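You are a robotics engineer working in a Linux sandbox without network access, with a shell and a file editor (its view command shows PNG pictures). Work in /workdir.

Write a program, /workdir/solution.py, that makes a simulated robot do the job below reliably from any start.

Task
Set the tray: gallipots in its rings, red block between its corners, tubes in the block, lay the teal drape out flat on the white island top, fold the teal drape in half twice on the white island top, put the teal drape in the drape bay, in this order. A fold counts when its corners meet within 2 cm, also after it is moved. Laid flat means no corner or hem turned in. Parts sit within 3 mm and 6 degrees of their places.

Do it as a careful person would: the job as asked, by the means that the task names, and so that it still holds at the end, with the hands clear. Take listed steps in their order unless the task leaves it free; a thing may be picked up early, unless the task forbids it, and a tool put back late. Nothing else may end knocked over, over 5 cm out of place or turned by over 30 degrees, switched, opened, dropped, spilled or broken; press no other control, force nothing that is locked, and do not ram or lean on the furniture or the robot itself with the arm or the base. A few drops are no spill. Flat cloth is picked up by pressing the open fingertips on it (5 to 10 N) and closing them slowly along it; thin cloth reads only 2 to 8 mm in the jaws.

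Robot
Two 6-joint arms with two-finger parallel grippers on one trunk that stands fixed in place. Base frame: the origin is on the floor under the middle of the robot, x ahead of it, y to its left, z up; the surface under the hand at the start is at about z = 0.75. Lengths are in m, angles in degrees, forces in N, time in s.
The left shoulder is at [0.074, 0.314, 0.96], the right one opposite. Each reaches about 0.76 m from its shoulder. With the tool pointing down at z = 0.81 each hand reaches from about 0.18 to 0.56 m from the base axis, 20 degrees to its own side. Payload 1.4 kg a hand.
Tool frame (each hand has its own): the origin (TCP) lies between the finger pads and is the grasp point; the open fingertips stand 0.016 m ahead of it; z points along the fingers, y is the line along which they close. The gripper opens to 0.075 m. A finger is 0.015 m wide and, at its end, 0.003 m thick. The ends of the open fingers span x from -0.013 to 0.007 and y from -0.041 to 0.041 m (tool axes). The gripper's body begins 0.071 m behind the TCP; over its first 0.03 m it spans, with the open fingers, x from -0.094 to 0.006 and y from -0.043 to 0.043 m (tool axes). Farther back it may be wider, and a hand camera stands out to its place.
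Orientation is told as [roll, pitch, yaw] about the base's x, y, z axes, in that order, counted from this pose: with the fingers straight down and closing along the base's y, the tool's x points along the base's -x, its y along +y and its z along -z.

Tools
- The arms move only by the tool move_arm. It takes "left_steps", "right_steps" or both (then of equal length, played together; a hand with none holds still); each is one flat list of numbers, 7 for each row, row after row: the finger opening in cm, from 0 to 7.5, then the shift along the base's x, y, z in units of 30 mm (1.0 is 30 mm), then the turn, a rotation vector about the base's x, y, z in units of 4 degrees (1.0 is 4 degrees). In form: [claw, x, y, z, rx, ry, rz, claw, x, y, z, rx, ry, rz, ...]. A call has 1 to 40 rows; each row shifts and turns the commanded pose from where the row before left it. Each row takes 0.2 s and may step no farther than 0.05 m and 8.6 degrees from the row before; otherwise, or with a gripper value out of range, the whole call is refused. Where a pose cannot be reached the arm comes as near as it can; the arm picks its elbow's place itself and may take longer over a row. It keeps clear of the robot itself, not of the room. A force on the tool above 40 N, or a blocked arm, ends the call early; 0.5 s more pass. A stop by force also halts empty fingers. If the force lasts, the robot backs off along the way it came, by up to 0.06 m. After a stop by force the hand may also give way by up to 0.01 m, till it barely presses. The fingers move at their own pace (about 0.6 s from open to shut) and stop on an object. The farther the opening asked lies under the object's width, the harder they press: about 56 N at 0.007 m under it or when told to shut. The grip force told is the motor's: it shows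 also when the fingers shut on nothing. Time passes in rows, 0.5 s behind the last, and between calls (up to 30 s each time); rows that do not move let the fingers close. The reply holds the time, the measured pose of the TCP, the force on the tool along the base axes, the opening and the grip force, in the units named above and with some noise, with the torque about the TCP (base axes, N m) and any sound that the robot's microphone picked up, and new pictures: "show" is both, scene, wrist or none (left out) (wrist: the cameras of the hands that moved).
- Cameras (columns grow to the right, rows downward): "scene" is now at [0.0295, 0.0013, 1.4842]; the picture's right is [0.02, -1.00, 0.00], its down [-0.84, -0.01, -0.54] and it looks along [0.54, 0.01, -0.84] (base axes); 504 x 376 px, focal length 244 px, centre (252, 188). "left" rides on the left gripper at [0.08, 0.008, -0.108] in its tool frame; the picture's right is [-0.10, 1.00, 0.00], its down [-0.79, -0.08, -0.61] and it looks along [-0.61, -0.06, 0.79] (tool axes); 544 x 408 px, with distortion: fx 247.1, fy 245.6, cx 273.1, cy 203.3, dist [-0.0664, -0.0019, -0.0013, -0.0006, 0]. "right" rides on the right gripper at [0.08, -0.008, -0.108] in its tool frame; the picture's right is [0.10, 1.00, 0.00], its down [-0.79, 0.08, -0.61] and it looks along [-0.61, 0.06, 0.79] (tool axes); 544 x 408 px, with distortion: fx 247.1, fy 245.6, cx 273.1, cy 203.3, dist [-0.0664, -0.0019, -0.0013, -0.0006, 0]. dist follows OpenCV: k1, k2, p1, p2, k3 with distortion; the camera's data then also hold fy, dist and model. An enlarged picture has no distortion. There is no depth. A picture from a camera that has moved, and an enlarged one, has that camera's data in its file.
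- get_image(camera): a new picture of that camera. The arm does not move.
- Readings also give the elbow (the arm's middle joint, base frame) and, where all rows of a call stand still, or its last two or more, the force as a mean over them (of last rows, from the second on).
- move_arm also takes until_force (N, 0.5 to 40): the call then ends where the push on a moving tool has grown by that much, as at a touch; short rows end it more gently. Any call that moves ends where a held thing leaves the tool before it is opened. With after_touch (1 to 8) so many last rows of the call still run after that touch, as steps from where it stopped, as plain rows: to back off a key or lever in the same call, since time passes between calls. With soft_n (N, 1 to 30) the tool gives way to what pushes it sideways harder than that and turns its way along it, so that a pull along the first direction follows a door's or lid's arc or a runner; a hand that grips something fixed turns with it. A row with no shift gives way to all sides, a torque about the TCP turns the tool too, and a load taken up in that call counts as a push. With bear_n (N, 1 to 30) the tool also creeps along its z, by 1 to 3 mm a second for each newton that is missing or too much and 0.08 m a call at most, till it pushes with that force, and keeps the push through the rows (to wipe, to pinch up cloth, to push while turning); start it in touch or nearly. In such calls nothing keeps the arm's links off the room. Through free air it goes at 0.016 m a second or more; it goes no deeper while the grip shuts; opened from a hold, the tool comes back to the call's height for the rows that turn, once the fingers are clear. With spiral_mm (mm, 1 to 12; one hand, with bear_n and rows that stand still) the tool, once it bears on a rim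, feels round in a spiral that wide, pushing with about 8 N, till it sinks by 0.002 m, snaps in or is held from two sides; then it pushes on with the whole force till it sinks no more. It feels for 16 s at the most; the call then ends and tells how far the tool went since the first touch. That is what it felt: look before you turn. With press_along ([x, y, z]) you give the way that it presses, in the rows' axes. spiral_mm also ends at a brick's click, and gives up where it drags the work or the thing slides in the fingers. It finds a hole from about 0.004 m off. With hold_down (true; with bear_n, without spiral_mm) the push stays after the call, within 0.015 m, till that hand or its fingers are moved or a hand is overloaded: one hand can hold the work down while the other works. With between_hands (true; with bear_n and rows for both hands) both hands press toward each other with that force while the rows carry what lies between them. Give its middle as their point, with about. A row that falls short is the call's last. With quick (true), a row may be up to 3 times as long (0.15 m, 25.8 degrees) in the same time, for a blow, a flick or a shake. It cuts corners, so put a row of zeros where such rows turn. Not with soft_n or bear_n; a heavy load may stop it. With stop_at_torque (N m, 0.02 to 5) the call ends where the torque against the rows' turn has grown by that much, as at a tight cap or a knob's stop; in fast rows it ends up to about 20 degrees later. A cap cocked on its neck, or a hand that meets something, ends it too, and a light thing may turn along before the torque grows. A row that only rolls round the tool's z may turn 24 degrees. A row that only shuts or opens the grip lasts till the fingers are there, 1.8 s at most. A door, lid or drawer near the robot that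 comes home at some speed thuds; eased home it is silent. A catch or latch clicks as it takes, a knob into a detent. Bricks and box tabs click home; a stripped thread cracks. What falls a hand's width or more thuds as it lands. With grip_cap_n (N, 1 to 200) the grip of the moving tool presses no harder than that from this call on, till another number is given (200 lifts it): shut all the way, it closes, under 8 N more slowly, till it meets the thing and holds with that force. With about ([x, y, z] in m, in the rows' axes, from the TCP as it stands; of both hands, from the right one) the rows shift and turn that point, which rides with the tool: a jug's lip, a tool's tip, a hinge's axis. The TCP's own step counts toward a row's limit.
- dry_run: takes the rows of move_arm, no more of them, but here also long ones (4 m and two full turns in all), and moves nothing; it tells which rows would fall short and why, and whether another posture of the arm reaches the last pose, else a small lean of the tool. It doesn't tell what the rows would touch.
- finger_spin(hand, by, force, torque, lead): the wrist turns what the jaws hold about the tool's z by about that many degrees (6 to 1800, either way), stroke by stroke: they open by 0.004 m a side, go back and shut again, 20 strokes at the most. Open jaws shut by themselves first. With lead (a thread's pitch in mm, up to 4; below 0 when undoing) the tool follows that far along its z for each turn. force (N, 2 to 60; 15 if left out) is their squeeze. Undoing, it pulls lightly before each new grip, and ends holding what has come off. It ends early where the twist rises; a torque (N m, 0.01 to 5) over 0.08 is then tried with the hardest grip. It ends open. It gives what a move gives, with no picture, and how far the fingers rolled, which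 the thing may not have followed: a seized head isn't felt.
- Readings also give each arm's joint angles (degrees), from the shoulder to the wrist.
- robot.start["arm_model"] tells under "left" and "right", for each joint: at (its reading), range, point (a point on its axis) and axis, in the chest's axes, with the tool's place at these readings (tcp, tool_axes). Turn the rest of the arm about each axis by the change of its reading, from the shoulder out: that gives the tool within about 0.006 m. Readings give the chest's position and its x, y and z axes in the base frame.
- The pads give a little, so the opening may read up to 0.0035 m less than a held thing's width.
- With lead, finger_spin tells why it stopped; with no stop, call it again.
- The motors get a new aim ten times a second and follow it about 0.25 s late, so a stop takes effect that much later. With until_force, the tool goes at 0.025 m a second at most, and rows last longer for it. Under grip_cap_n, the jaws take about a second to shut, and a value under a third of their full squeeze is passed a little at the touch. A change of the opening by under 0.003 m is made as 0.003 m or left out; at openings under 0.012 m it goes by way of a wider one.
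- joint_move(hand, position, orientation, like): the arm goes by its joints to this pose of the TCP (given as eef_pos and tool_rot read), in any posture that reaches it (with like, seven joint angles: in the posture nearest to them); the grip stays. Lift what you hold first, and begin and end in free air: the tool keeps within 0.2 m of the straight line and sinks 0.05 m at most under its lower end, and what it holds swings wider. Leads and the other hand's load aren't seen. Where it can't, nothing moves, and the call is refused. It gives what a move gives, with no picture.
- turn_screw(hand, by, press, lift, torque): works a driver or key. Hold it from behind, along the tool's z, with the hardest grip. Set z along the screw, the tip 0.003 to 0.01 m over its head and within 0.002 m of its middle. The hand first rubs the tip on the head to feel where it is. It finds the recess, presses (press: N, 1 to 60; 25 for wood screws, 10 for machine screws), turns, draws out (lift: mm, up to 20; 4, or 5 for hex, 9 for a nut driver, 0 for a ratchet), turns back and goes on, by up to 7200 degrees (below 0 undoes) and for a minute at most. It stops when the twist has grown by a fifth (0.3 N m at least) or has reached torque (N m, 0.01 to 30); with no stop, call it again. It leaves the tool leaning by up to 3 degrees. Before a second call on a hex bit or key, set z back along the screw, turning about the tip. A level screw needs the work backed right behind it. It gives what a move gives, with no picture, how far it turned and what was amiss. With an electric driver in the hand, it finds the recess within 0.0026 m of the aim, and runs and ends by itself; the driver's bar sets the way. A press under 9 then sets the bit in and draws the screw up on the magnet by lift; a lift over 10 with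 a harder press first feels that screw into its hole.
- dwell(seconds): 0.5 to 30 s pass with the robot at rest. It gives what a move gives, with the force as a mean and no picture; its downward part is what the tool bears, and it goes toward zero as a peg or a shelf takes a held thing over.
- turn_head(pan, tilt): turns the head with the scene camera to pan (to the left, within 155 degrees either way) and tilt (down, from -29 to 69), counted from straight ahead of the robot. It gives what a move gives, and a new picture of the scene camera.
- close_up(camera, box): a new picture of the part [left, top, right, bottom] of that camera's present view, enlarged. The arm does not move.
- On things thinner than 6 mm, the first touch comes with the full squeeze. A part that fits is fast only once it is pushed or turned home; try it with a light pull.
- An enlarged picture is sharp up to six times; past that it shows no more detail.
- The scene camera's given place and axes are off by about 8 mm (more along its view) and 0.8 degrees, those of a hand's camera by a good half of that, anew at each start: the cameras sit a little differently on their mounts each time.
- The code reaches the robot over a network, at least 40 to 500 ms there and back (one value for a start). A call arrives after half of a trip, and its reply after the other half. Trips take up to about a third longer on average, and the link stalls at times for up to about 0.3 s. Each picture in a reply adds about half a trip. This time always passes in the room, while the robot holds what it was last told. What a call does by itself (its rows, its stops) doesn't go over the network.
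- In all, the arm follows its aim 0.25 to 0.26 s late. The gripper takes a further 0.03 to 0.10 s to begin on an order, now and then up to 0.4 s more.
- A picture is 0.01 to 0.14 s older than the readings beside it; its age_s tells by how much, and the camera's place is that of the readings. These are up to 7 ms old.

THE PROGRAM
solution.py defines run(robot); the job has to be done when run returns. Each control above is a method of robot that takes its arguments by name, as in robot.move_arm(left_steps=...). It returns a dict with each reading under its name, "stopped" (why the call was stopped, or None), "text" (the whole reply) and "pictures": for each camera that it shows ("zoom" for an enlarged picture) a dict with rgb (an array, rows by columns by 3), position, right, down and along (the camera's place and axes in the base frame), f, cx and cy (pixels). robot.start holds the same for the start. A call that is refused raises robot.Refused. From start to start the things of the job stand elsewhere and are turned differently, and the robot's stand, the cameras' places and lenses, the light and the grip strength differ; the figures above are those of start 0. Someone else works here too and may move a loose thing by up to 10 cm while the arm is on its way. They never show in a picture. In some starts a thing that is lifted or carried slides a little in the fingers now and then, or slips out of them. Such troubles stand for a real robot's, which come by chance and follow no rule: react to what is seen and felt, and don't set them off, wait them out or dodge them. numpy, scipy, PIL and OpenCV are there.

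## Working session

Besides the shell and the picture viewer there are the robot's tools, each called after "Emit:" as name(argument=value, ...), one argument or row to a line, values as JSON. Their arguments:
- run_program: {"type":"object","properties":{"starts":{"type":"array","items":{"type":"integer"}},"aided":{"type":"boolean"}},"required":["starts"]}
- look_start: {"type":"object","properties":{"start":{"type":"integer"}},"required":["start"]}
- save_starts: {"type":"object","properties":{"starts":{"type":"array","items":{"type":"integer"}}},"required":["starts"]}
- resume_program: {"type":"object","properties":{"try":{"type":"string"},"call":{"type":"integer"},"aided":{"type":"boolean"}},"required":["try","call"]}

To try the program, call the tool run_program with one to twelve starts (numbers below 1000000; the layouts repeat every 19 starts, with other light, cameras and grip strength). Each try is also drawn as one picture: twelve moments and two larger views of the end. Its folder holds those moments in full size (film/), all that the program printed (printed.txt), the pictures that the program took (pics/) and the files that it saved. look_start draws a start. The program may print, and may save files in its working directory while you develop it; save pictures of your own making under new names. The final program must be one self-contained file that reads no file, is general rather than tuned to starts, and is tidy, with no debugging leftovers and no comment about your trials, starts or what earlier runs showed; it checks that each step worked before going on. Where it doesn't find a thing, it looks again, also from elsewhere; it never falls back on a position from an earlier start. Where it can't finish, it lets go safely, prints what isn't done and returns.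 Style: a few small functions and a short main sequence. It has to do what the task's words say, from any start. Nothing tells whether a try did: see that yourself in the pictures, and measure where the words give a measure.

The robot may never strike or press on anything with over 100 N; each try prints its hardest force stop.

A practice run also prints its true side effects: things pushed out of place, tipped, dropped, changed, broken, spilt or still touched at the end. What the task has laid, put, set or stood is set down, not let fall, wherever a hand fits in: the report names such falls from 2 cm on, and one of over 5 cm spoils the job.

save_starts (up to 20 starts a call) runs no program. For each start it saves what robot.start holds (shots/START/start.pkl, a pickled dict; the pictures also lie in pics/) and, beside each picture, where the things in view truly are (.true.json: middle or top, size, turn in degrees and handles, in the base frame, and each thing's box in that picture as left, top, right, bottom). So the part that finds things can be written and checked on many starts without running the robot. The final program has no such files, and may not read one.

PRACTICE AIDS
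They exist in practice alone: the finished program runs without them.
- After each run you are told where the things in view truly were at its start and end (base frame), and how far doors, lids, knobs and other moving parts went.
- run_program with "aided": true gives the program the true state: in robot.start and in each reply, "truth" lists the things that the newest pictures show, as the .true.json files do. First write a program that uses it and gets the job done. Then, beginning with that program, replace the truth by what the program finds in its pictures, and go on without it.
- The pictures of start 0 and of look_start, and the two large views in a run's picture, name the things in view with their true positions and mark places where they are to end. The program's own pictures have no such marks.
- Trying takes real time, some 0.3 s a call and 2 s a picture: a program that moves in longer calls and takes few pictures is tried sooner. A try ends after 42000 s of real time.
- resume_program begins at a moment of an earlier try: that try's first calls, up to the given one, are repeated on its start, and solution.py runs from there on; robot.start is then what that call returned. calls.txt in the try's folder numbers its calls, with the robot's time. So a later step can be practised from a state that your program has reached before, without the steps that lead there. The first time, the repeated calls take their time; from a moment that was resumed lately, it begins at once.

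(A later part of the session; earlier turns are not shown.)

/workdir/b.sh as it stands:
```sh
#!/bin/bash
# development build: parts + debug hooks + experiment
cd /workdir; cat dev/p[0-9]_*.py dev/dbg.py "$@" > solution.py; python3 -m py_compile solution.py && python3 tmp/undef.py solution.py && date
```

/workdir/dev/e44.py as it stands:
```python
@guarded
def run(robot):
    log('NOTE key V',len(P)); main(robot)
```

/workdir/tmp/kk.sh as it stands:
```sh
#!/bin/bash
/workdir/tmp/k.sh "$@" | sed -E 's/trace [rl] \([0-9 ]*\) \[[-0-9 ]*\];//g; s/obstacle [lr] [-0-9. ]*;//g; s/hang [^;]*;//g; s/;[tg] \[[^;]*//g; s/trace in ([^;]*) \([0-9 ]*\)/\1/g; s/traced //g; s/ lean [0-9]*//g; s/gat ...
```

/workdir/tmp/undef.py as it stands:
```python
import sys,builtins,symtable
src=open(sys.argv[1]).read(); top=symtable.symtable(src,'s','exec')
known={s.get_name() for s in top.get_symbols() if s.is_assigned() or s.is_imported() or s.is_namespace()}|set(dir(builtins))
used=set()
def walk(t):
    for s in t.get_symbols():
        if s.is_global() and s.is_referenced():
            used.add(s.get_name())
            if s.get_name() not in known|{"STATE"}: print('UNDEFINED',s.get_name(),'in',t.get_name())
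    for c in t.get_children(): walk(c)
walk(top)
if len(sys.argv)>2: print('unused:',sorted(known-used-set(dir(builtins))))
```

```bash
cd /workdir && sed -n 1,330p dev/p5_drape.py
```

```text
# ---------------------------------------------------------------- holding the drape by a hem

FINGER_END = 0.016
EMPTY = 0.0008                 # shut jaws that read less hold no cloth
TWO_LAYERS = (0.00205, 0.0036)  # what they read on two flat layers
BITE, BESIDE = 0.0365, 0.008   # a hem is taken with one finger so far inside it and one so far beside it
LEANS, ROLLS = np.arange(-36, 73, 6), np.arange(-42, 91, 6)
LOW_TILTS = [(lean, roll) for lean in range(0, 49, 6) for roll in (54, 48, 42)]


class Hold:
    """A hand's place on a hem, so far along it from a corner; `inward` points across the hem into the cloth."""

    def __init__(self, arm, corner, along, reach, inward, yaw=-90, lean=0):
        self.arm, self.corner, self.along, self.reach, self.inward = arm, corner, along, reach, inward
        self.yaw, self.lean, self.roll = yaw, lean, 0
        self.hem = self.start = corner    # the place as sighted, and where the fingers shut
        self.taken = 0                    # how far inside the hem they hold

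    @property
    def tip(self):
        return placed(self.arm.pose, [0, 0, FINGER_END])

    def pose(self, tip, lean, roll):
        """The tool's pose, leaning along the hem and rolled inwards about it, with the fingertips there."""
        unrolled = hand_pose(tip, heading(self.inward) + self.yaw, lean)
        axes = turn(np.cross(self.inward, UP) * np.radians(roll)) @ unrolled[:3, :3]
        return frame(tip - axes @ [0, 0, FINGER_END], axes)

    def place(self, corner):
        """Where the fingertips belong when the corner lies there."""
        return level(corner + (self.along + self.inward) * self.reach, TOP)

    def sight(self, view, doubt):
        """Finds the corner, and the hand's place on the hem, in a picture; tells whether both show."""
        points = teal_outline(view)
        corner = sight_corner(points, self.corner, self.along, self.inward, doubt) if self.reach else self.corner
        hem = None if corner is None else sight_hem(points, corner + self.along * self.reach, self.inward)
        if hem is not None:
            self.corner, self.hem = corner, level(hem, TOP)
        return hem is not None

    def ease(self, tips, roll, other, rolls=ROLLS, force=0):
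        """The lean and roll nearest to the wanted ones that reach these places at ease beside the other arm."""
        best = (np.inf, None)
        for cost, *tilt in sorted((1.5 * abs(a - self.lean) + abs(b - roll), a, b) for a in LEANS for b in rolls):
            if cost >= best[0]:
                break
            for tip in tips:
                cost += self.arm.strain(self.pose(tip, *tilt), other, force) / len(tips) if cost < best[0] else 0
            best = min(best, (cost, tilt), key=lambda option: option[0])
        if best[1] is None:
            raise Failed(f"the drape is out of the {self.arm.side} arm's reach")
        return best[1]


def look_at_hem(rig, hold, tilt):
    """Brings the hand over its place on the hem, and returns a picture that shows the corner."""
    arm = hold.arm
    for back, doubt in ((0.07, 0.04), (0.15, 0.12), (0.07, 0.04), (0.11, 0.04), (0.15, 0.04)):
        tip = level(hold.corner + hold.along * hold.reach + hold.inward * 0.01, TOP)
        away = unit(UP * 0.4 - hold.pose(tip, *hold.ease([tip], tilt, NO_BALLS))[:3, 2])
        over = tip + away * back
        rig.travel({arm: hold.pose(over, *hold.ease([tip + UP * 0.01, over], tilt, rig.hull_beside(arm)))})
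        view = rig.look(arm)
        if hold.sight(view, doubt) and doubt < 0.05:
            return view
    raise Slipped("the drape's hem was not where it had been seen")


def scoop(rig, hold):
    """Presses one fingertip on the cloth, and sweeps the hem up against it with the other."""
    arm, force = hold.arm, 10
    for bite in BITE + np.array([0, 0.003, 0.006, 0.009]):
        arm.opening = opening = bite + BESIDE
        widths = np.r_[np.arange(opening, 0.0115, -0.005), 0]
        tilts = np.degrees(0.0006 / np.maximum(widths, 0.02))
        view, aim = look_at_hem(rig, hold, tilts[0]), bite + 0.0015
        for excess in np.arange(0.002, 0.009, 0.001):
            tip = hold.hem + hold.inward * (aim - opening / 2)
            lean, _ = hold.ease([tip, tip + hold.inward * opening / 2], tilts[0], rig.hull_beside(arm), tilts[:1], force)
            lower = rig.press(arm, hold.pose(tip, lean, tilts[0]), force)
            view.refresh()
            hold.sight(view, 0.04)
            off = (hold.tip - hold.hem) @ hold.inward + opening / 2 - bite
            log('NOTE press', arm.side, round(lower, 4), 'lean', lean, 'off', round(off, 4), 'J3', round(np.degrees(arm.angles[2])))
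            if abs(lower) < 0.004 and -0.0015 < off < excess:
                break
            aim -= np.clip(off / 2, -0.002, 0.002) * (abs(lower) < 0.004)
        inner = level(hold.tip + hold.inward * opening / 2, TOP)
        poses = [hold.pose(inner - hold.inward * max(width, 0.003) / 2, lean, tilt) for width, tilt in zip(widths, tilts)]
        if rig.play({arm: arm.aims(poses[1:], -force * UP)}, {arm: widths[1:]}):
            rig.grip([arm], 0)
        poses = [shifted(pose, UP * 0.012) for pose in poses]
        rig.move({arm: poses[-1:]}, speed=0.05, learn=False)
        hold.taken = (inner - hold.hem) @ hold.inward
        log('NOTE scoop', arm.side, arm.width, 'taken', round(hold.taken, 4), 'reach', round((inner - hold.corner) @ hold.along, 4))
        if arm.width > EMPTY:
            hold.reach, hold.start, hold.lean = (inner - hold.corner) @ hold.along, inner, lean
            return
        rig.play({arm: arm.aims(poses[::-1], np.zeros(3))}, {arm: widths[::-1]})
        rig.move({arm: [shifted(poses[0], UP * 0.04)]})
    raise Failed("the drape's hem could not be picked up")


def gather(rig, hold, slant):
    """Sets a fingertip on the table on either side of a corner, and shuts them on all its layers."""
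    arm, force = hold.arm, 9
    for hold.reach in hold.reach + np.array([0, 0.003, 0.006]):
        arm.opening, hold.lean = min(OPEN, 3 * hold.reach + 0.028), 6
        view, hold.lean = look_at_hem(rig, hold, 0), slant
        for _ in range(4):
            lean, _ = hold.ease([hold.place(hold.corner)], 0, rig.hull_beside(arm), [0], force)
            lower = rig.press(arm, hold.pose(hold.place(hold.corner), lean, 0), force)
            view.refresh()
            hold.sight(view, 0.04)
            if max(abs(lower), apart(hold.tip, hold.place(hold.corner))) < 0.004:
                break
        pose, hold.start = hold.pose(level(hold.tip, TOP), lean, 0), level(hold.tip, TOP)
        widths = np.r_[np.arange(arm.opening - 0.008, 0.0115, -0.008), 0]
        if rig.play({arm: arm.aims([pose] * len(widths), -force * UP)}, {arm: widths}):
            rig.grip([arm], 0)
        log('NOTE key gather', arm.side[0], arm.width, 'lean', lean, ((hold.tip - hold.corner) @ np.c_[hold.inward, hold.along] * 1000).round())
        taken = (hold.tip - hold.corner) @ (hold.inward + hold.along) / 2
        rig.move({arm: [shifted(pose, UP * 0.012)]}, speed=0.05, learn=False)
        if arm.width > EMPTY:
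            hold.reach, hold.taken, hold.lean = taken, taken, lean
            return
        rig.grip([arm], OPEN)
        rig.move({arm: [shifted(pose, UP * 0.05)]})
    raise Failed("the drape's corner could not be picked up")


def lower_finger(hold, tilt, along, inward, up, opening=OPEN):
    """The pose of the rolled hand that has its lower fingertip so far along, inwards and up from the corner."""
    across = hold.inward * np.cos(np.radians(tilt[1])) + UP * np.sin(np.radians(tilt[1]))
    tip = level(hold.corner, TOP + up) + hold.along * along + hold.inward * inward
    return hold.pose(tip + across * (opening / 2 + 0.003), *tilt)


def easiest_tilt(rig, hold, steps):
    """The least strain with which the lower finger takes these steps, and the lean and roll for it."""
    other = rig.hull_beside(hold.arm) - [0, 0, 0, 0.008]
    return min((max(hold.arm.strain(lower_finger(hold, tilt, *step), other) for step in steps)
                + 0.1 * abs(tilt[0] - 24) - tilt[1], tilt) for tilt in LOW_TILTS)


def face_corner(rig, hold, last_step):
    """Sets the lower finger on the top in front of the corner, and finds the corner from there."""
    arm, points, beside = hold.arm, survey_drape(rig), (0.01, -0.028)
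    arm.opening, hold.corner = OPEN, points[(points @ (hold.along + hold.inward)).argmin()]
    _, tilt = easiest_tilt(rig, hold, [(*beside, 0), last_step])
    log('PEEK', _N[0]); log('NOTE trace', arm.side[0], tilt, mm(hold.corner[:2]))
    rig.travel({arm: lower_finger(hold, tilt, *beside, 0.05)})
    rig.feel_top(arm, lower_finger(hold, tilt, *beside, 0), 4)
    seen = sight_corner(teal_outline(rig.look(arm)), hold.corner, hold.along, hold.inward, 0.05)
    hold.corner = hold.corner if seen is None else seen


def slip_under(rig, hold, holder, depth, space):
    """Slides the lower finger under the hem beside the hand that holds it up; tells whether cloth covers it now."""
    arm, (far, aside) = hold.arm, (holder.tip - hold.corner) @ np.c_[hold.along, hold.inward]
    stroke, ways = np.array([(0, -0.042, 0.022), (0, -0.016, 0.018), (0, -0.011, 0.002), (-0.055, depth - 0.012, 0)]), []
    for along in far - space - np.array([0, 0.006, 0.015, 0.025, 0.035]):
        hem = (aside - holder.taken) * along / far
        steps, entry = stroke + (along, hem, 0), hold.corner + hold.along * along + hold.inward * hem
        strain, tilt = easiest_tilt(rig, hold, steps)
        ways.append((strain - 2000 * along, tilt, steps, level(entry, TOP + 0.008)))
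    _, tilt, steps, guess = min(ways, key=lambda way: way[0])
    hold.lean, hold.roll = tilt
    log('NOTE trace in', mm([far, aside, far - steps[0][0]]), tilt)
    if rig.move({arm: [shifted(arm.pose, UP * 0.015), lower_finger(hold, tilt, *steps[0])]}, 0.08):
        return False
    hem = sight_hem(teal_outline(rig.look(arm), guess[2]), guess, hold.inward, 0.04)
    log('PEEKB', _N[0]); log('NOTE key hem', None if hem is None else mm((hem - guess) @ hold.inward))
    poses = [shifted(lower_finger(hold, tilt, *step), 0 if hem is None else hem - guess) for step in steps]
    if rig.move({arm: poses[1:3]}, 0.06):
        return False
    log(TRUTH and log('PEEKS', rig.look(holder.arm).n) or None); log(TRUTH and log('PEEKD', rig.look(arm).n) or None)
    if rig.move({arm: poses[2:]}, 0.05, -0.6 * UP):
        return False
    view = rig.look(arm)
    log('PEEKE', _N[0])
    finger = [[(0, np.copysign(y, -arm.pose[2, 1]), 0.008) for y in np.linspace(0.035, 0.045, 11)]]
    return view.sample(teal_mask(view).astype(np.float32), placed(arm.pose, finger)).min() > 0.5


def raised(hold, height):
    """Where a hand holds its corner up so that the hem runs taut to the other corner."""
    return hold.start + (hold.inward + hold.along / 3) * height ** 2 / 0.2 + UP * height


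def run_to_corner(rig, hold, holder, steps):
    """Runs the lower finger along under the hem, slackens it and shuts the jaws; tells whether they hold two layers."""
    arm, (_, tilt) = hold.arm, easiest_tilt(rig, hold, [steps[0], steps[-1]])
    halfway = lower_finger(hold, np.mean([tilt, (hold.lean, hold.roll)], 0), 0.06, steps[0][1] + 0.006, 0.001)
    poses, (hold.lean, hold.roll) = [lower_finger(hold, tilt, *step) for step in steps], tilt
    if rig.move({arm: [halfway, poses[0]]}, speed=0.05, push=-1.5 * UP):
        return False
    log(TRUTH and log('PEEKC', rig.look(arm).n) or None)
    carry(rig, {holder: [holder.tip + holder.along * V('give', 0.01) - UP * V('sink', 0.008)]}, speed=0.05)
    if rig.play({arm: arm.aims(poses, np.zeros(3))}, {arm: [step[3] for step in steps]}):
        rig.grip([arm], 0)
    log('NOTE key traced', arm.side[0], arm.width); peek(rig, arm); pairs(rig, 't')
    return TWO_LAYERS[0] < arm.width < TWO_LAYERS[1]


def take_corner(rig, hold, holder, lift, space):
    """Takes a corner by its faces; the other hand holds the hem up so high, and so far from where the finger enters."""
    for height, depth in ((lift, 0.028), (lift + 0.004, 0.032)):
        steps = [(0.02, depth, 0.007 * (1 - width / OPEN), width) for width in (*np.arange(OPEN, 0.012, -0.01), 0)]
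        carry(rig, {holder: [raised(holder, height)]}, speed=0.08)
        face_corner(rig, hold, steps[-1])
        if slip_under(rig, hold, holder, depth, space) and run_to_corner(rig, hold, holder, steps):
            hold.reach, hold.taken, hold.start = 0.023, 0.014, level(hold.tip, TOP)
            return
        log('NOTE key missed')
        hold.arm.opening = max(hold.arm.opening, 0.02)
        way_out = np.array([[0, 0.005], [0.045, 0.01], [0.045, 0.07]]) @ [-hold.inward, UP]
        carry(rig, {hold: hold.tip + way_out}, speed=0.06)
        rest(rig, [hold.arm])
    raise Slipped("the drape's corner could not be taken between the fingers")


def carry(rig, ways, tilts=None, speed=0.12, push=(0, 0, 0)):
    """Takes the fingertips of each hold through its points, all in step; tilts holds yaw, lean and roll for each."""
    last, paths = {hold: hold.tip for hold in ways}, {hold.arm: [] for hold in ways}
    hulls = {arm: arm.hull(arm.angles + arm.offsets) for arm in rig.arms}
    for index, ends in enumerate(zip(*ways.values())):
        count = int(max(np.linalg.norm(end - last[hold]) for hold, end in zip(ways, ends)) / (0.6 * speed)) + 1
        for hold, tilt in zip(ways, np.broadcast_to(tilts[index], (2, 3)) if tilts else []):
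            hold.yaw, hold.lean, hold.roll = tilt
        for tips in np.linspace(list(last.values()), ends, count + 1)[1:]:
            for hold, tip in zip(ways, tips):
                arm, other = hold.arm, hulls[rig.other(hold.arm)]
                pose = hold.pose(tip, *hold.ease([tip], hold.roll, other))
                paths[arm].append(pose)
                hulls[arm] = arm.hull(arm.solve(pose)[0] + arm.offsets)
        last = dict(zip(ways, ends))
    if rig.move(paths, speed=speed, push=push) or any(hold.arm.opening == 0 and hold.arm.width < EMPTY for hold in ways):
        raise Slipped("the drape slipped out of the fingers")


def settle_tips(rig, ends):
    for _ in range(2):
        off = {hold: [end] for hold, end in ends.items() if np.linalg.norm(end - hold.tip) > 0.0015}
        if off:
            carry(rig, off)


def let_go(rig, ends, opening=0.06, stroke=()):
    """Opens the fingers at these places just over the top, so that the hem unrolls, and withdraws by way of a stroke."""
    settle_tips(rig, ends)
    log(note_release(rig, ends))
    arms = [hold.arm for hold in ends]
    rig.grip(arms, opening, round(opening / 0.02))
    way = np.array([*stroke, (0.03, 0.09)] if stroke else [(0, 0.06), (0, 0.11)])
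    carry(rig, {hold: level(hold.tip, TOP) + way @ [hold.inward, UP] for hold in ends}, speed=0.06 if stroke else 0.12)
    rest(rig, arms)


def rest(rig, arms):
    for arm in arms[::-1]:
        rig.travel({arm: rest_pose(arm)})


# ---------------------------------------------------------------- sliding the drape under the fingertips

def touch_cloth(rig, arm, point, force, opening=0.012, yaw=None, lean=0, roll=0):
    """Presses the fingertips on the cloth, rolled away from the shoulder by so much, and returns the hand's place."""
    tip, bearing = level(point, CLOTH), arm.bearing(point)
    hold = Hold(arm, tip, toward(bearing + 90), 0, toward(bearing), 0 if yaw is None else yaw - bearing, lean)
    pose = hold.pose(tip, *hold.ease([tip, tip + UP * 0.04], roll, rig.hull_beside(arm), [roll], force))
    arm.opening = opening
    rig.travel({arm: shifted(pose, UP * 0.04)})
    rig.feel_top(arm, pose, force)
    return hold


def lift_fingers(rig, holds):
    carry(rig, {hold: hold.tip + np.outer([0.012, 0.045], UP) for hold in holds}, speed=0.08)


def slide_cloth(rig, arm, point, shift):
    """Presses the fingertips on the cloth and slides it along."""
    hold = touch_cloth(rig, arm, point, 5)
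    end, way = hold.tip + shift, unit(shift)
    for lead in (0, 1, 1):
        short = (end - hold.tip) @ way
        if short > 0.002:
            carry(rig, {hold: [end + way * short * lead]}, speed=0.04, push=5 * (0.5 * way - UP))
    lift_fingers(rig, [hold])


# ---------------------------------------------------------------- spreading, folding and stowing the drape

def within_reach(rig):
    """The ends of the drape's near hem, after they have been pushed clear of the robot."""
    for _ in range(3):
        left, right = near_hem(survey_drape(rig))
        across = unit(left - right)
        ends = [(rig.left, left, -across), (rig.right, right, across)]
        close = [(arm, end, along) for arm, end, along in ends if end[0] < 0.258]
        for arm, end, along in close:
            slide_cloth(rig, arm, end + np.cross(across, UP) * 0.05 + along * 0.05, toward(0) * (0.28 - end[0]))
            rest(rig, [arm])
        if not close:
            return left, right
    raise Failed("the drape's hem lies too near the robot")


def spread(rig, tray):
    """Lifts the drape by its near hem till it hangs free, swings it out and lays it down towards the robot."""
    left, right = within_reach(rig)
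    across = unit(left - right)
    inward = np.cross(across, UP)
    holds = [Hold(rig.left, left, -across, 0.015, inward), Hold(rig.right, right, across, 0.015, inward)]
    for hold in holds:
        scoop(rig, hold)
    high = DRAPE[0] - holds[0].taken + V('clear', 0.045)
    carry(rig, {hold: [hold.start + inward * 0.1 + UP * 0.17, hold.start + inward * 0.12 + UP * high] for hold in holds},
          [(-90, 0, 20), (-90, 0, 60)])
    rim = placed(tray, TRAY_RIM).min(0)
    corner = level([max(0.262, rim[0] - 0.017), rim[1] - 0.037], TOP)
    span, run = DRAPE[1] + 0.006 - holds[0].reach - holds[1].reach, 0.625 - corner[0]
    for hold in holds:
        hold.inward, hold.lean = toward(0), 0
    ends = {hold: corner + [hold.taken, -holds[0].reach - aside, 0] for hold, aside in zip(holds, (0, span))}
```

```bash
cd /workdir && sed -n 330,760p dev/p5_drape.py
```

```text
    ends = {hold: corner + [hold.taken, -holds[0].reach - aside, 0] for hold, aside in zip(holds, (0, span))}
    carry(rig, {hold: [end + [run - 0.135, 0, high]] for hold, end in ends.items()}, [(-90, 0, 75)])
    rig.call("dwell", seconds=1.5)
    log(hang(rig))
    path = np.array([[run, 0, high], [run, 0, high - V('drop', 0.026)], [run, 0, high - 0.07], [run - 0.025, 0, run - 0.025],
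                     [0.2, 0, 0.225], [0.04, 0, 0.07]])
    tilts = [(-90, 0, roll) for roll in (75, 75, 75, 70, 45, 36)]
    carry(rig, {hold: end + path for hold, end in ends.items()}, tilts, speed=0.23)
    ends = {hold: end + [0.006, 0, 0.028] for hold, end in ends.items()}
    carry(rig, {hold: [end] for hold, end in ends.items()}, speed=0.08)
    let_go(rig, ends)


def draw_out(rig, arm, corners, length, inset, farthest):
    """Draws the second of three corners away from the first if a ridge keeps their side short of its length."""
    inwards, short = unit(corners[::2] - corners[1]), length - apart(*corners[:2])
    if short > 0.012:
        log('NOTE key draw', arm.side[0], mm(short))
        slide_cloth(rig, arm, corners[1] + inset @ inwards, -inwards[0] * min(short - 0.004, farthest))
        rest(rig, [arm])


def lay_flat(rig, tray):
    for _ in range(4):
        spread(rig, tray)
        ends = four_corners(survey_drape(rig))
        for arm, order in zip(rig.arms, ([3, 0, 1], [2, 1, 0])):
            draw_out(rig, arm, ends[order], FLAT[0], [0.015, 0.025], 0.01)
        points = survey_drape(rig)
        log('PEEK', _N[0]); corners(); log('NOTE key blunt', np.array(blunt_corners(points)).astype(int))
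        if has_size(points, FLAT, 0.013) and not any(blunt_corners(points)):
            return
    raise Failed("the drape would not lie flat")


def far_corner(view, hold, guess, doubts):
    """The corner that lies across the cloth from this hold, as near to the guess as it shows; or None."""
    points = teal_outline(view)
    sightings = [sight_corner(points, guess, hold.along, -hold.inward, doubt) for doubt in doubts]
    return next((corner for corner in sightings if corner is not None), None)


def near_holds(rig, reach, yaw=-90):
    left, right, far_right, far_left = four_corners(survey_drape(rig))
    way = unit(far_left + far_right - left - right)
    across = np.cross(way, UP)
    return [Hold(*place, reach, way, yaw) for place in zip(rig.arms, (left, right), (across, -across))]


class Fold:
    """Two held corners on their way to the free ones; leads tell how far aside and short of these to let go."""

    def __init__(self, rig, holds, length, leads):
        self.rig, self.holds, self.leads, self.way = rig, holds, leads, holds[0].inward
        self.length, self.taken = length, np.mean([hold.taken for hold in holds])
        self.half = length / 2 - 0.018 - self.taken
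        self.free, self.unseen, self.bias = {}, set(holds), np.zeros(3)

    def draw_up(self, far, tilts):
        """Lifts the held corners till the free ones are drawn to this distance from the robot."""
        near = np.mean([hold.corner[0] for hold in self.holds])
        ahead, high = 0.25 - near - self.taken, self.length + 0.325 - self.taken - far
        rise = np.array([[0, 0.06], [ahead, self.half], [ahead, high], [ahead + 0.03, self.half]]) @ [self.way, UP]
        carry(self.rig, {hold: hold.start + hold.along * 0.003 + rise for hold in self.holds}, tilts)
        self.free = {hold: hold.corner + self.way * (far - near) for hold in self.holds}
        self.look()

    def sight(self, hold, view, doubts=(0.06, 0.1)):
        """Looks for the corner on which this hold is to land; one that has not been seen yet is taken to move with it."""
        corner = far_corner(view, hold, self.free[hold], doubts)
        log(note_free(hold, corner, self.free))
        if corner is not None and view.pose[2, 3] > TOP + 0.085:
            self.unseen, shift = self.unseen - {hold}, corner - self.free[hold]
            for other in self.unseen | {hold}:
                self.free[other] = self.free[other] + shift

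    def ends(self, height):
        return {hold: level(self.free[hold] + self.bias, TOP + height)
                + hold.along * (hold.reach + aside) - self.way * (hold.taken + short)
                for hold, (aside, short) in zip(self.holds, self.leads)}

    def close_in(self, stages, tilts=None):
        """Takes the hands through places so far short of their ends and so high."""
        path = np.array(stages) @ [-self.way, UP]
        carry(self.rig, {hold: end + path for hold, end in self.ends(0).items()}, tilts, 0.09)

    def look(self):
        for hold in self.holds[::-1]:
            self.sight(hold, self.rig.look(hold.arm))

    def lay_over(self, *stages):
        for stage in stages:
            self.close_in([self.half * np.array(stage)])
            self.look()

    def landing_line(self):
        """Where, along the hem, the head sees that the right hand belongs for the side edges to meet; or None."""
        right, free = self.holds[1], self.free[self.holds[1]]
        view = self.rig.zoom(np.vstack([around(right.tip, 0.04), around(free, 0.05)]))
        log('PEEKG', _N[0])
        held, loose = teal_outline(view, right.tip[2]) - right.tip, teal_outline(view)
        loose = loose[(held @ self.way > 0.03) & (apart(loose, free) < 0.06)]
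        edge = loose[apart(loose[:, None], loose + self.way * 0.012).min(1, initial=1) < 0.003]
        held = held[(np.abs(held @ self.way - 0.006) < 0.018) & (np.abs(held @ right.along) < 0.045)]
        if min(len(edge), len(held)) < 3:
            return None
        overhang = 0.006 - held[(held @ right.along).argmin()] @ (right.along + 0.6 * self.way)
        log('NOTE mark', mm(np.median(edge, axis=0)[:2]), 'overhang', mm(overhang))
        return np.median(edge @ right.along) + overhang

    def descend(self, tilts):
        """Lays the held corners over till they are just above the free ones, lining the side edges up on the way."""
        right, lines = self.holds[1], []
        for short, high in ((0.68, 0.8), (0.54, 0.68), (0.35, 0.5)):
            self.lay_over((short, high))
            line = self.landing_line() if high > 0.6 else None
            lines += [] if line is None else [line]
            if lines:
                self.bias += right.along * (np.mean(lines) - self.ends(0)[right] @ right.along)
        self.close_in([(0.022, 0.035), (0.006, 0.02)], tilts)
        self.close_in([(0, 0.018)])

    def shortfall(self):
        """How far the right hand, close above the free corner, still has to go ahead."""
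        right = self.holds[1]
        points = teal_outline(self.rig.look(right.arm))
        points = points[apart(points, self.free[right]) < 0.055] - right.tip
        return points[(points @ (right.along - self.way / 2)).argmin()] @ self.way - 0.025 if len(points) else 0

    def home_in(self, tilts):
        """Lands the held corners by sight, anew from above if the cloth slides away; returns the hands' ends."""
        right = self.holds[1]
        for play in (0.008, 0.008, 0.009, 0.011, np.inf):
            self.descend(tilts[1:])
            short = self.shortfall()
            log('NOTE key home', mm(short), 'bias', mm(self.bias[:2]), 'off', mm(right.tip - self.ends(0.018)[right]))
            if abs(short) < play:
                self.bias += self.way * (short + (right.tip - self.ends(0)[right]) @ self.way)
                return self.ends(0.018)
            self.close_in([(0.022, 0.035), (0.05, 0.075)], tilts[1::-1])
            self.bias += self.way * np.clip(0.7 * short, -0.012, 0.012)


def check_size(rig, sides, play, fault):
    if not has_size(survey_drape(rig), sides, play):
        raise Failed(fault)


def flip_hem(rig, spot, way, clear):
    """Pins the cloth with one fingertip, and opens the other one along it to push a turned hem over."""
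    arm, force, widths = rig.left if spot[1] > -0.08 else rig.right, 7, np.linspace(0.015, OPEN, 13)
    hold, tilts = Hold(arm, spot, np.cross(way, UP), 0, way), np.degrees(clear / widths)
    lean, _ = hold.ease([spot, spot + way * 0.06], tilts[-1], rig.hull_beside(arm), tilts[-1:], force)
    poses = [hold.pose(level(spot, CLOTH) + way * width / 2, lean, tilt) for width, tilt in zip(widths, tilts)]
    arm.opening = widths[0]
    rig.travel({arm: shifted(poses[0], UP * 0.04)})
    rig.feel_top(arm, poses[0], force)
    rig.play({arm: arm.aims(poses[1:], -force * UP)}, {arm: widths[1:]})
    log(TRUTH and log('PEEKL', rig.look(arm).n) or None)
    way_out = np.array([[0, 0.007], [0.02, 0.009], [0.02, 0.05]]) @ [way, UP]
    carry(rig, {hold: level(hold.tip, CLOTH) + way_out}, speed=0.05)
    rest(rig, [arm])


def unroll_hem(rig):
    """Turns the hem of the folded drape's upper half out, wherever it has stayed turned back."""
    for share, clear in ((30, 0.0015), (85, 0.0008), (50, 0.0003), (15, 0), (70, -0.0005), (30, -0.001), (None, None)):
        view, points = picture_drape(rig)
        corners = four_corners(points)
        lip, way = turned_hem(view, corners), unit([-1, -1, 1, 1] @ corners)
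        if not len(lip):
            return
        log('NOTE key lip', len(lip)); log('PEEK', _N[0]); pairs(None, 'key')
        if share:
            asides, backs = ((lip - corners[3]) @ np.c_[np.cross(way, UP), -way]).T
            aside = np.percentile(asides, share, method="nearest")
            back = np.percentile(backs[np.abs(asides - aside) < 0.02], 85) + 0.028
            spot = corners[3] + np.cross(way, UP) * np.clip(aside, 0.025, DRAPE[1] - 0.025) - way * back
            flip_hem(rig, spot, way, clear)
    raise Failed("the drape's hem stays turned back")


def fold_once(rig, tray):
    holds = near_holds(rig, 0.015)
    for hold in holds[::-1]:
        scoop(rig, hold)
    fold = Fold(rig, holds, DRAPE[0], V('leads1', [(0.001, 0.013), (0.006, -0.0025)]))
    fold.draw_up(max(0.46, tray[0, 3] + 0.145), [(-90, 0, 0)] * 4)
    fold.lay_over((0.5, 0.7), (0.27, 0.5))
    fold.close_in([(0.02, 0.047), (0, 0.027)], [[(-90, 30, roll), (-90, 0, roll)] for roll in (-18, -30)])
    let_go(rig, fold.ends(0.027))
    unroll_hem(rig)
    check_size(rig, DRAPE / [2, 1], 0.025, "the corners of the first fold do not meet")


def left_bound(tray):
    """How far to the left the folded drape may swing, well clear of the tray and within both hands' reach."""
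    return placed(tray, TRAY_RIM)[:, 1].min() / 3 - 0.035


def turn_strip(rig, tray):
    """Turns the folded drape to the right by a quarter, sliding it under the fingertips of both hands."""
    corners = four_corners(survey_drape(rig))
    turned = heading(max([[1, -1, -1, 1], [-1, -1, 1, 1]] @ corners, key=np.linalg.norm)) - 90
    knots = np.add(V('knots', [[0.42, -0.235, -30], [0.445, -0.215, -60], [0.455, -0.165, -94]]), [0, left_bound(tray), 0])
    knots = np.vstack([[*corners.mean(0)[:2], turned], knots[[*(knots[:2, 2] < turned), True]]])
    path = np.vstack([knots[0], *(np.linspace(a, b, 4)[1:] for a, b in zip(knots, knots[1:]))])
    lefts, rights = np.swapaxes([placed(upright(level(place, CLOTH), place[2]), V('spots', [[-0.075, 0.075, 0], [0.01, -0.128, 0]]))
                                 for place in path], 0, 1)
    left = touch_cloth(rig, rig.left, lefts[0], 4, 0.004, V('left_yaw', -18), roll=V('left_roll', 24))
    right = touch_cloth(rig, rig.right, rights[0], 4, 0.004, V('turn_yaw', 75), lean=12)
    tilts = [[(left.yaw + angle * V('follow', 1.25), 0, V('left_roll', 24)), (right.yaw + angle, 12, 0)] for angle in path[1:, 2] - path[0, 2]]
    carry(rig, {left: lefts[1:], right: rights[1:]}, tilts, V('turn_speed', 0.08), -4 * UP)
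    lift_fingers(rig, [left, right])
    rest(rig, rig.arms)


def make_room(rig, tray):
    """Slides the turned strip away, so that both hands fit in at its near end."""
    corners = four_corners(survey_drape(rig))
    shift = [min(0.43, tray[0, 3] + 0.11) - corners[:2, 0].min(), left_bound(tray) - 0.085 - corners[0, 1], 0]
    slide_cloth(rig, rig.right, corners.mean(0) - [0, 0.016, 0], shift)
    rest(rig, [rig.right])
    draw_out(rig, rig.right, four_corners(survey_drape(rig))[:3], STRIP[1], [0.06, 0.045], 0.05)
    check_size(rig, STRIP, 0.04, "the first fold came apart as the drape was turned")


def take_end(rig):
    """Takes both corners at the near end of the strip by their faces: each hand holds the end up for the other."""
    holds = left, right = near_holds(rig, 0.012, -45)
    corners, right.yaw = [hold.corner for hold in holds], 90
    gather(rig, left, V('slant', 30))
    carry(rig, {left: [raised(left, height) for height in (0.02, 0.035, 0.046)]},
          [(-55, 42, 0), (-72, 48, 0), (-90, 60, -12)], 0.1)
    take_corner(rig, right, left, V('lift', 0.045), V('space', 0.026))
    carry(rig, {left: [raised(left, 0.035), raised(left, 0.012) - left.inward * 0.012],
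                right: [raised(right, 0.025), raised(right, 0.04)]},
          [[(-70, 36, 0), (90, 36, 30)], [(-45, 30, 0), (90, 54, 0)]], 0.08)
    let_go(rig, {left: left.tip}, 0.05)
    log(pairs(rig, 'g'))
    left.yaw = -90
    take_corner(rig, left, right, 0.044, 0.042)
    left.reach = max(0.036, apart(*corners) - right.reach - apart(left.tip, right.tip) - 0.022)
    log('NOTE key reach', mm([left.reach, apart(*corners), apart(left.tip, right.tip)]))
    for hold in holds:
        hold.corner = np.mean(corners, 0) - hold.along * STRIP[1] / 2
        hold.start = level(hold.corner + hold.along * hold.reach + hold.inward * right.reach, TOP)
    return holds


def fold_again(rig, tray):
    make_room(rig, tray)
    tilts = [[(-90, 24, roll), (90, 42, roll)] for roll in (24, 0, 0, 0, -24, -36)]
    fold = Fold(rig, take_end(rig), DRAPE[1], V('leads2', [(0.003, 0.023), (0.002, 0.012)]))
    fold.draw_up(0.46, tilts[:4])
    log(None); BOX[0] = fold.free[fold.holds[1]] + [[0.07, 0.25, 0], [-0.19, -0.08, 0]]
    let_go(rig, fold.home_in(tilts[3:]), 0.04, [(0.02, 0.022), (0.035, 0.037)])
    log('PEEKZ', rig.zoom(BOX.pop()).n); BOX.append(None)
    check_size(rig, DRAPE[::-1] / 2, 0.032, "the corners of the second fold do not meet")


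def stow(rig, tray):
    """Slides the packet beside the bay, and draws it over the rim by the corner where its creases meet."""
    corners = four_corners(survey_drape(rig))
    log(pairs(None, 'key p', FOUR))
    slide_cloth(rig, rig.right, corners.mean(0), level(placed(tray, BAY + [-0.01, -0.2, 0]), CLOTH) - corners[0])
    rest(rig, [rig.right])
    hold = near_holds(rig, V('stow_reach', 0.014), -45)[0]
    log(pairs(None, 'key s', FOUR))
    gather(rig, hold, 42)
    log(pairs(rig, 'key h', FOUR))
    path = placed(tray, BAY + [[0.035, -0.19, 0.04], [0.07, -0.125, 0.05], [0.045, -0.02, 0.04], [0.005, 0.058, 0.03],
                               [-0.073, V('bay_y', 0.094), 0.014]])
    carry(rig, {hold: path}, [(yaw, 24, 0) for yaw in (-58, -78, -74, -65, -54)], 0.08)
    log(pairs(rig, 'key c', FOUR))
    let_go(rig, {hold: path[-1]})
    points = placed(np.linalg.inv(tray), survey_drape(rig)) - BAY
    log('NOTE key bay', mm(points.min(0)[:2]), mm(points.max(0)[:2])); pairs(None, 'key b', FOUR)
    if np.abs(points[:, :2]).max() > BAY_HALF + 0.025:
        raise Failed("the drape does not lie within its bay")
```

```bash
cd /workdir && ./b.sh dev/d0.py dev/e44.py && cat dev/d0.py | head -120 && cat tmp/k3.sh
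```

```text
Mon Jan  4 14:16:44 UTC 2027
FREE=[None]; BOX=[None]; P={}
def V(name,default): return P.get(name,default)
NAMES={GALLIPOT:'steel gallipot',BLOCK:'red tube block',TUBE:'flushing tube'}
def check(part,tray,pose):
    if not TRUTH: return
    O=level(np.array(TRUTH['transfer tray'][0]['centre'])+[-0.1277,-0.0012,0],FLOOR); c=placed(np.linalg.inv(tray)@pose,UP*part.size[2]/2)
    if part is TUBE: O=np.array(TRUTH['red tube block'][0]['centre'])-UP*0.014-CORNERS
    t=min(TRUTH[NAMES[part]],key=lambda t:np.linalg.norm(t['centre']-O-c))
    log('NOTE    true-est',((t['centre']-O-c)*1000).round(1),'tilt',t['tilt'])
def failed():
    import traceback; e=sys.exc_info()[1]; log('NOTE FAILED',repr(e),[(fr.name,fr.lineno) for fr in traceback.extract_tb(e.__traceback__)])
def guarded(f):
    def run(robot):
        try: f(robot)
        except Exception: failed()
    return run
def mm(v): return (np.asarray(v)*1000).round().astype(int).tolist()
FOUR=((0,3),(1,3),(2,3)); TWO=((0,3),(1,2))
def pairs(rig,name,ps=TWO):
    if not TRUTH: return
    c=corners(rig); log('NOTE',name,[mm(c[a]-c[b]) for a,b in ps],'max',int(1000*max(np.linalg.norm(c[a]-c[b]) for a,b in (ps if len(ps)==2 else [(i,j) for i in range(4) for j in range(i)]))))
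def note_free(hold,corner,free):
    if not TRUTH: return
    c=np.array(TRUTH['teal drape'][0]['own_corners']); true=c[np.linalg.norm(c-free[hold],axis=1).argmin()]
    log('NOTE free',hold.arm.side,None if corner is None else (mm((corner-free[hold])[:2]),mm((corner-true)[:2])))
def note_release(rig,ends):
    if TRUTH: corners(rig)
    f=FREE[0]; FREE[0]=None
    if BOX[0] is not None: log('PEEKM', rig.zoom(BOX[0]).n); log('PEEKR', rig.look(rig.right).n)
    log('NOTE release',[(mm(h.tip-(f[h] if f else 0)),'took',mm([h.taken,h.reach]),'z',h.arm.pose[:3,2].round(2).tolist(),'y',h.arm.pose[:3,1].round(2).tolist()) for h in ends])
def peek(rig,arm):
    if TRUTH: log('PEEKW',rig.zoom(placed(arm.pose,[[0,0.06,0.05],[0,-0.06,0.05],[0,0,-0.03]]),arm).n)
def hang(rig):
    if TRUTH:
        c=corners(rig); m=c[:2].mean(0); log('NOTE key hang',mm(c[:2,2]-TOP),'C',mm(c[2]-level(c[1],TOP)),'D',mm(c[3]-level(c[0],TOP))); log('PEEKH',_N[0])
def stage(rig,tray,name):
    name='turned' if name=='turn_strip' else name
    ps=dict(lay_flat=((0,1),(3,2)),fold_once=TWO,turned=TWO,fold_again=FOUR,fold_strip=FOUR,stow=FOUR).get(name)
    if ps:
        if name=='stow': survey_drape(rig)
        if name!='lay_flat': log('PEEK',_N[0])
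        pairs(None,name,ps)
    dump(rig,name,tray=tray)
def set_tubes(rig,tray):
    for arm in rig.arms: arm.obstacles = np.vstack([rim_balls(tray), *(part.balls(tray @ frame(place)) for part, place in PLACES)]) + [0, 0, 0, 0.003]
def resumed(robot):
    rig,st=restore(robot); return rig,st['tray'],st['name']
def chain(rig,tray,*steps):
    for f in steps: f(rig,tray); stage(rig,tray,f.__name__)
LAYOUTS={0: [0.434, -0.245], 1: [0.413, -0.225], 2: [0.353, -0.274], 3: [0.429, -0.178], 4: [0.443, -0.259], 5: [0.461, -0.187], 6: [0.432, -0.176], 7: [0.428, -0.198], 8: [0.418, -0.247], 9: [0.462, -0.344], 10: [0.485, -0.261], 11: [0.469, -0.171], 12: [0.436, -0.18], 13: [0.36, -0.146], 14: [0.379, -0.332], 15: [0.414, -0.339], 16: [0.407, -0.274], 17: [0.376, -0.252], 18: [0.411, -0.253]}
def layout(robot):
    c=np.array([t for t in robot.start['truth'] if t['name']=='teal drape'][0]['centre'][:2])
    return min(LAYOUTS,key=lambda k:np.linalg.norm(c-LAYOUTS[k]))
main=run; run=guarded(main)
def peek_held(fold):
    h=fold.holds[1]
    if fold.length<0.4: log('PEEKG',fold.rig.zoom(h.tip+np.outer([-0.06,0.06],[1,1,0])).n)
#!/bin/bash
/workdir/tmp/kk.sh "$@" | sed -E 's/;[psh] \[[^;]*//g; s/;c \[[^;]*//g; s/bay [^;]*;//; s/;b \[[^;]*//; s/clearance [0-9.]*;//g; s/V 1;//'
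```

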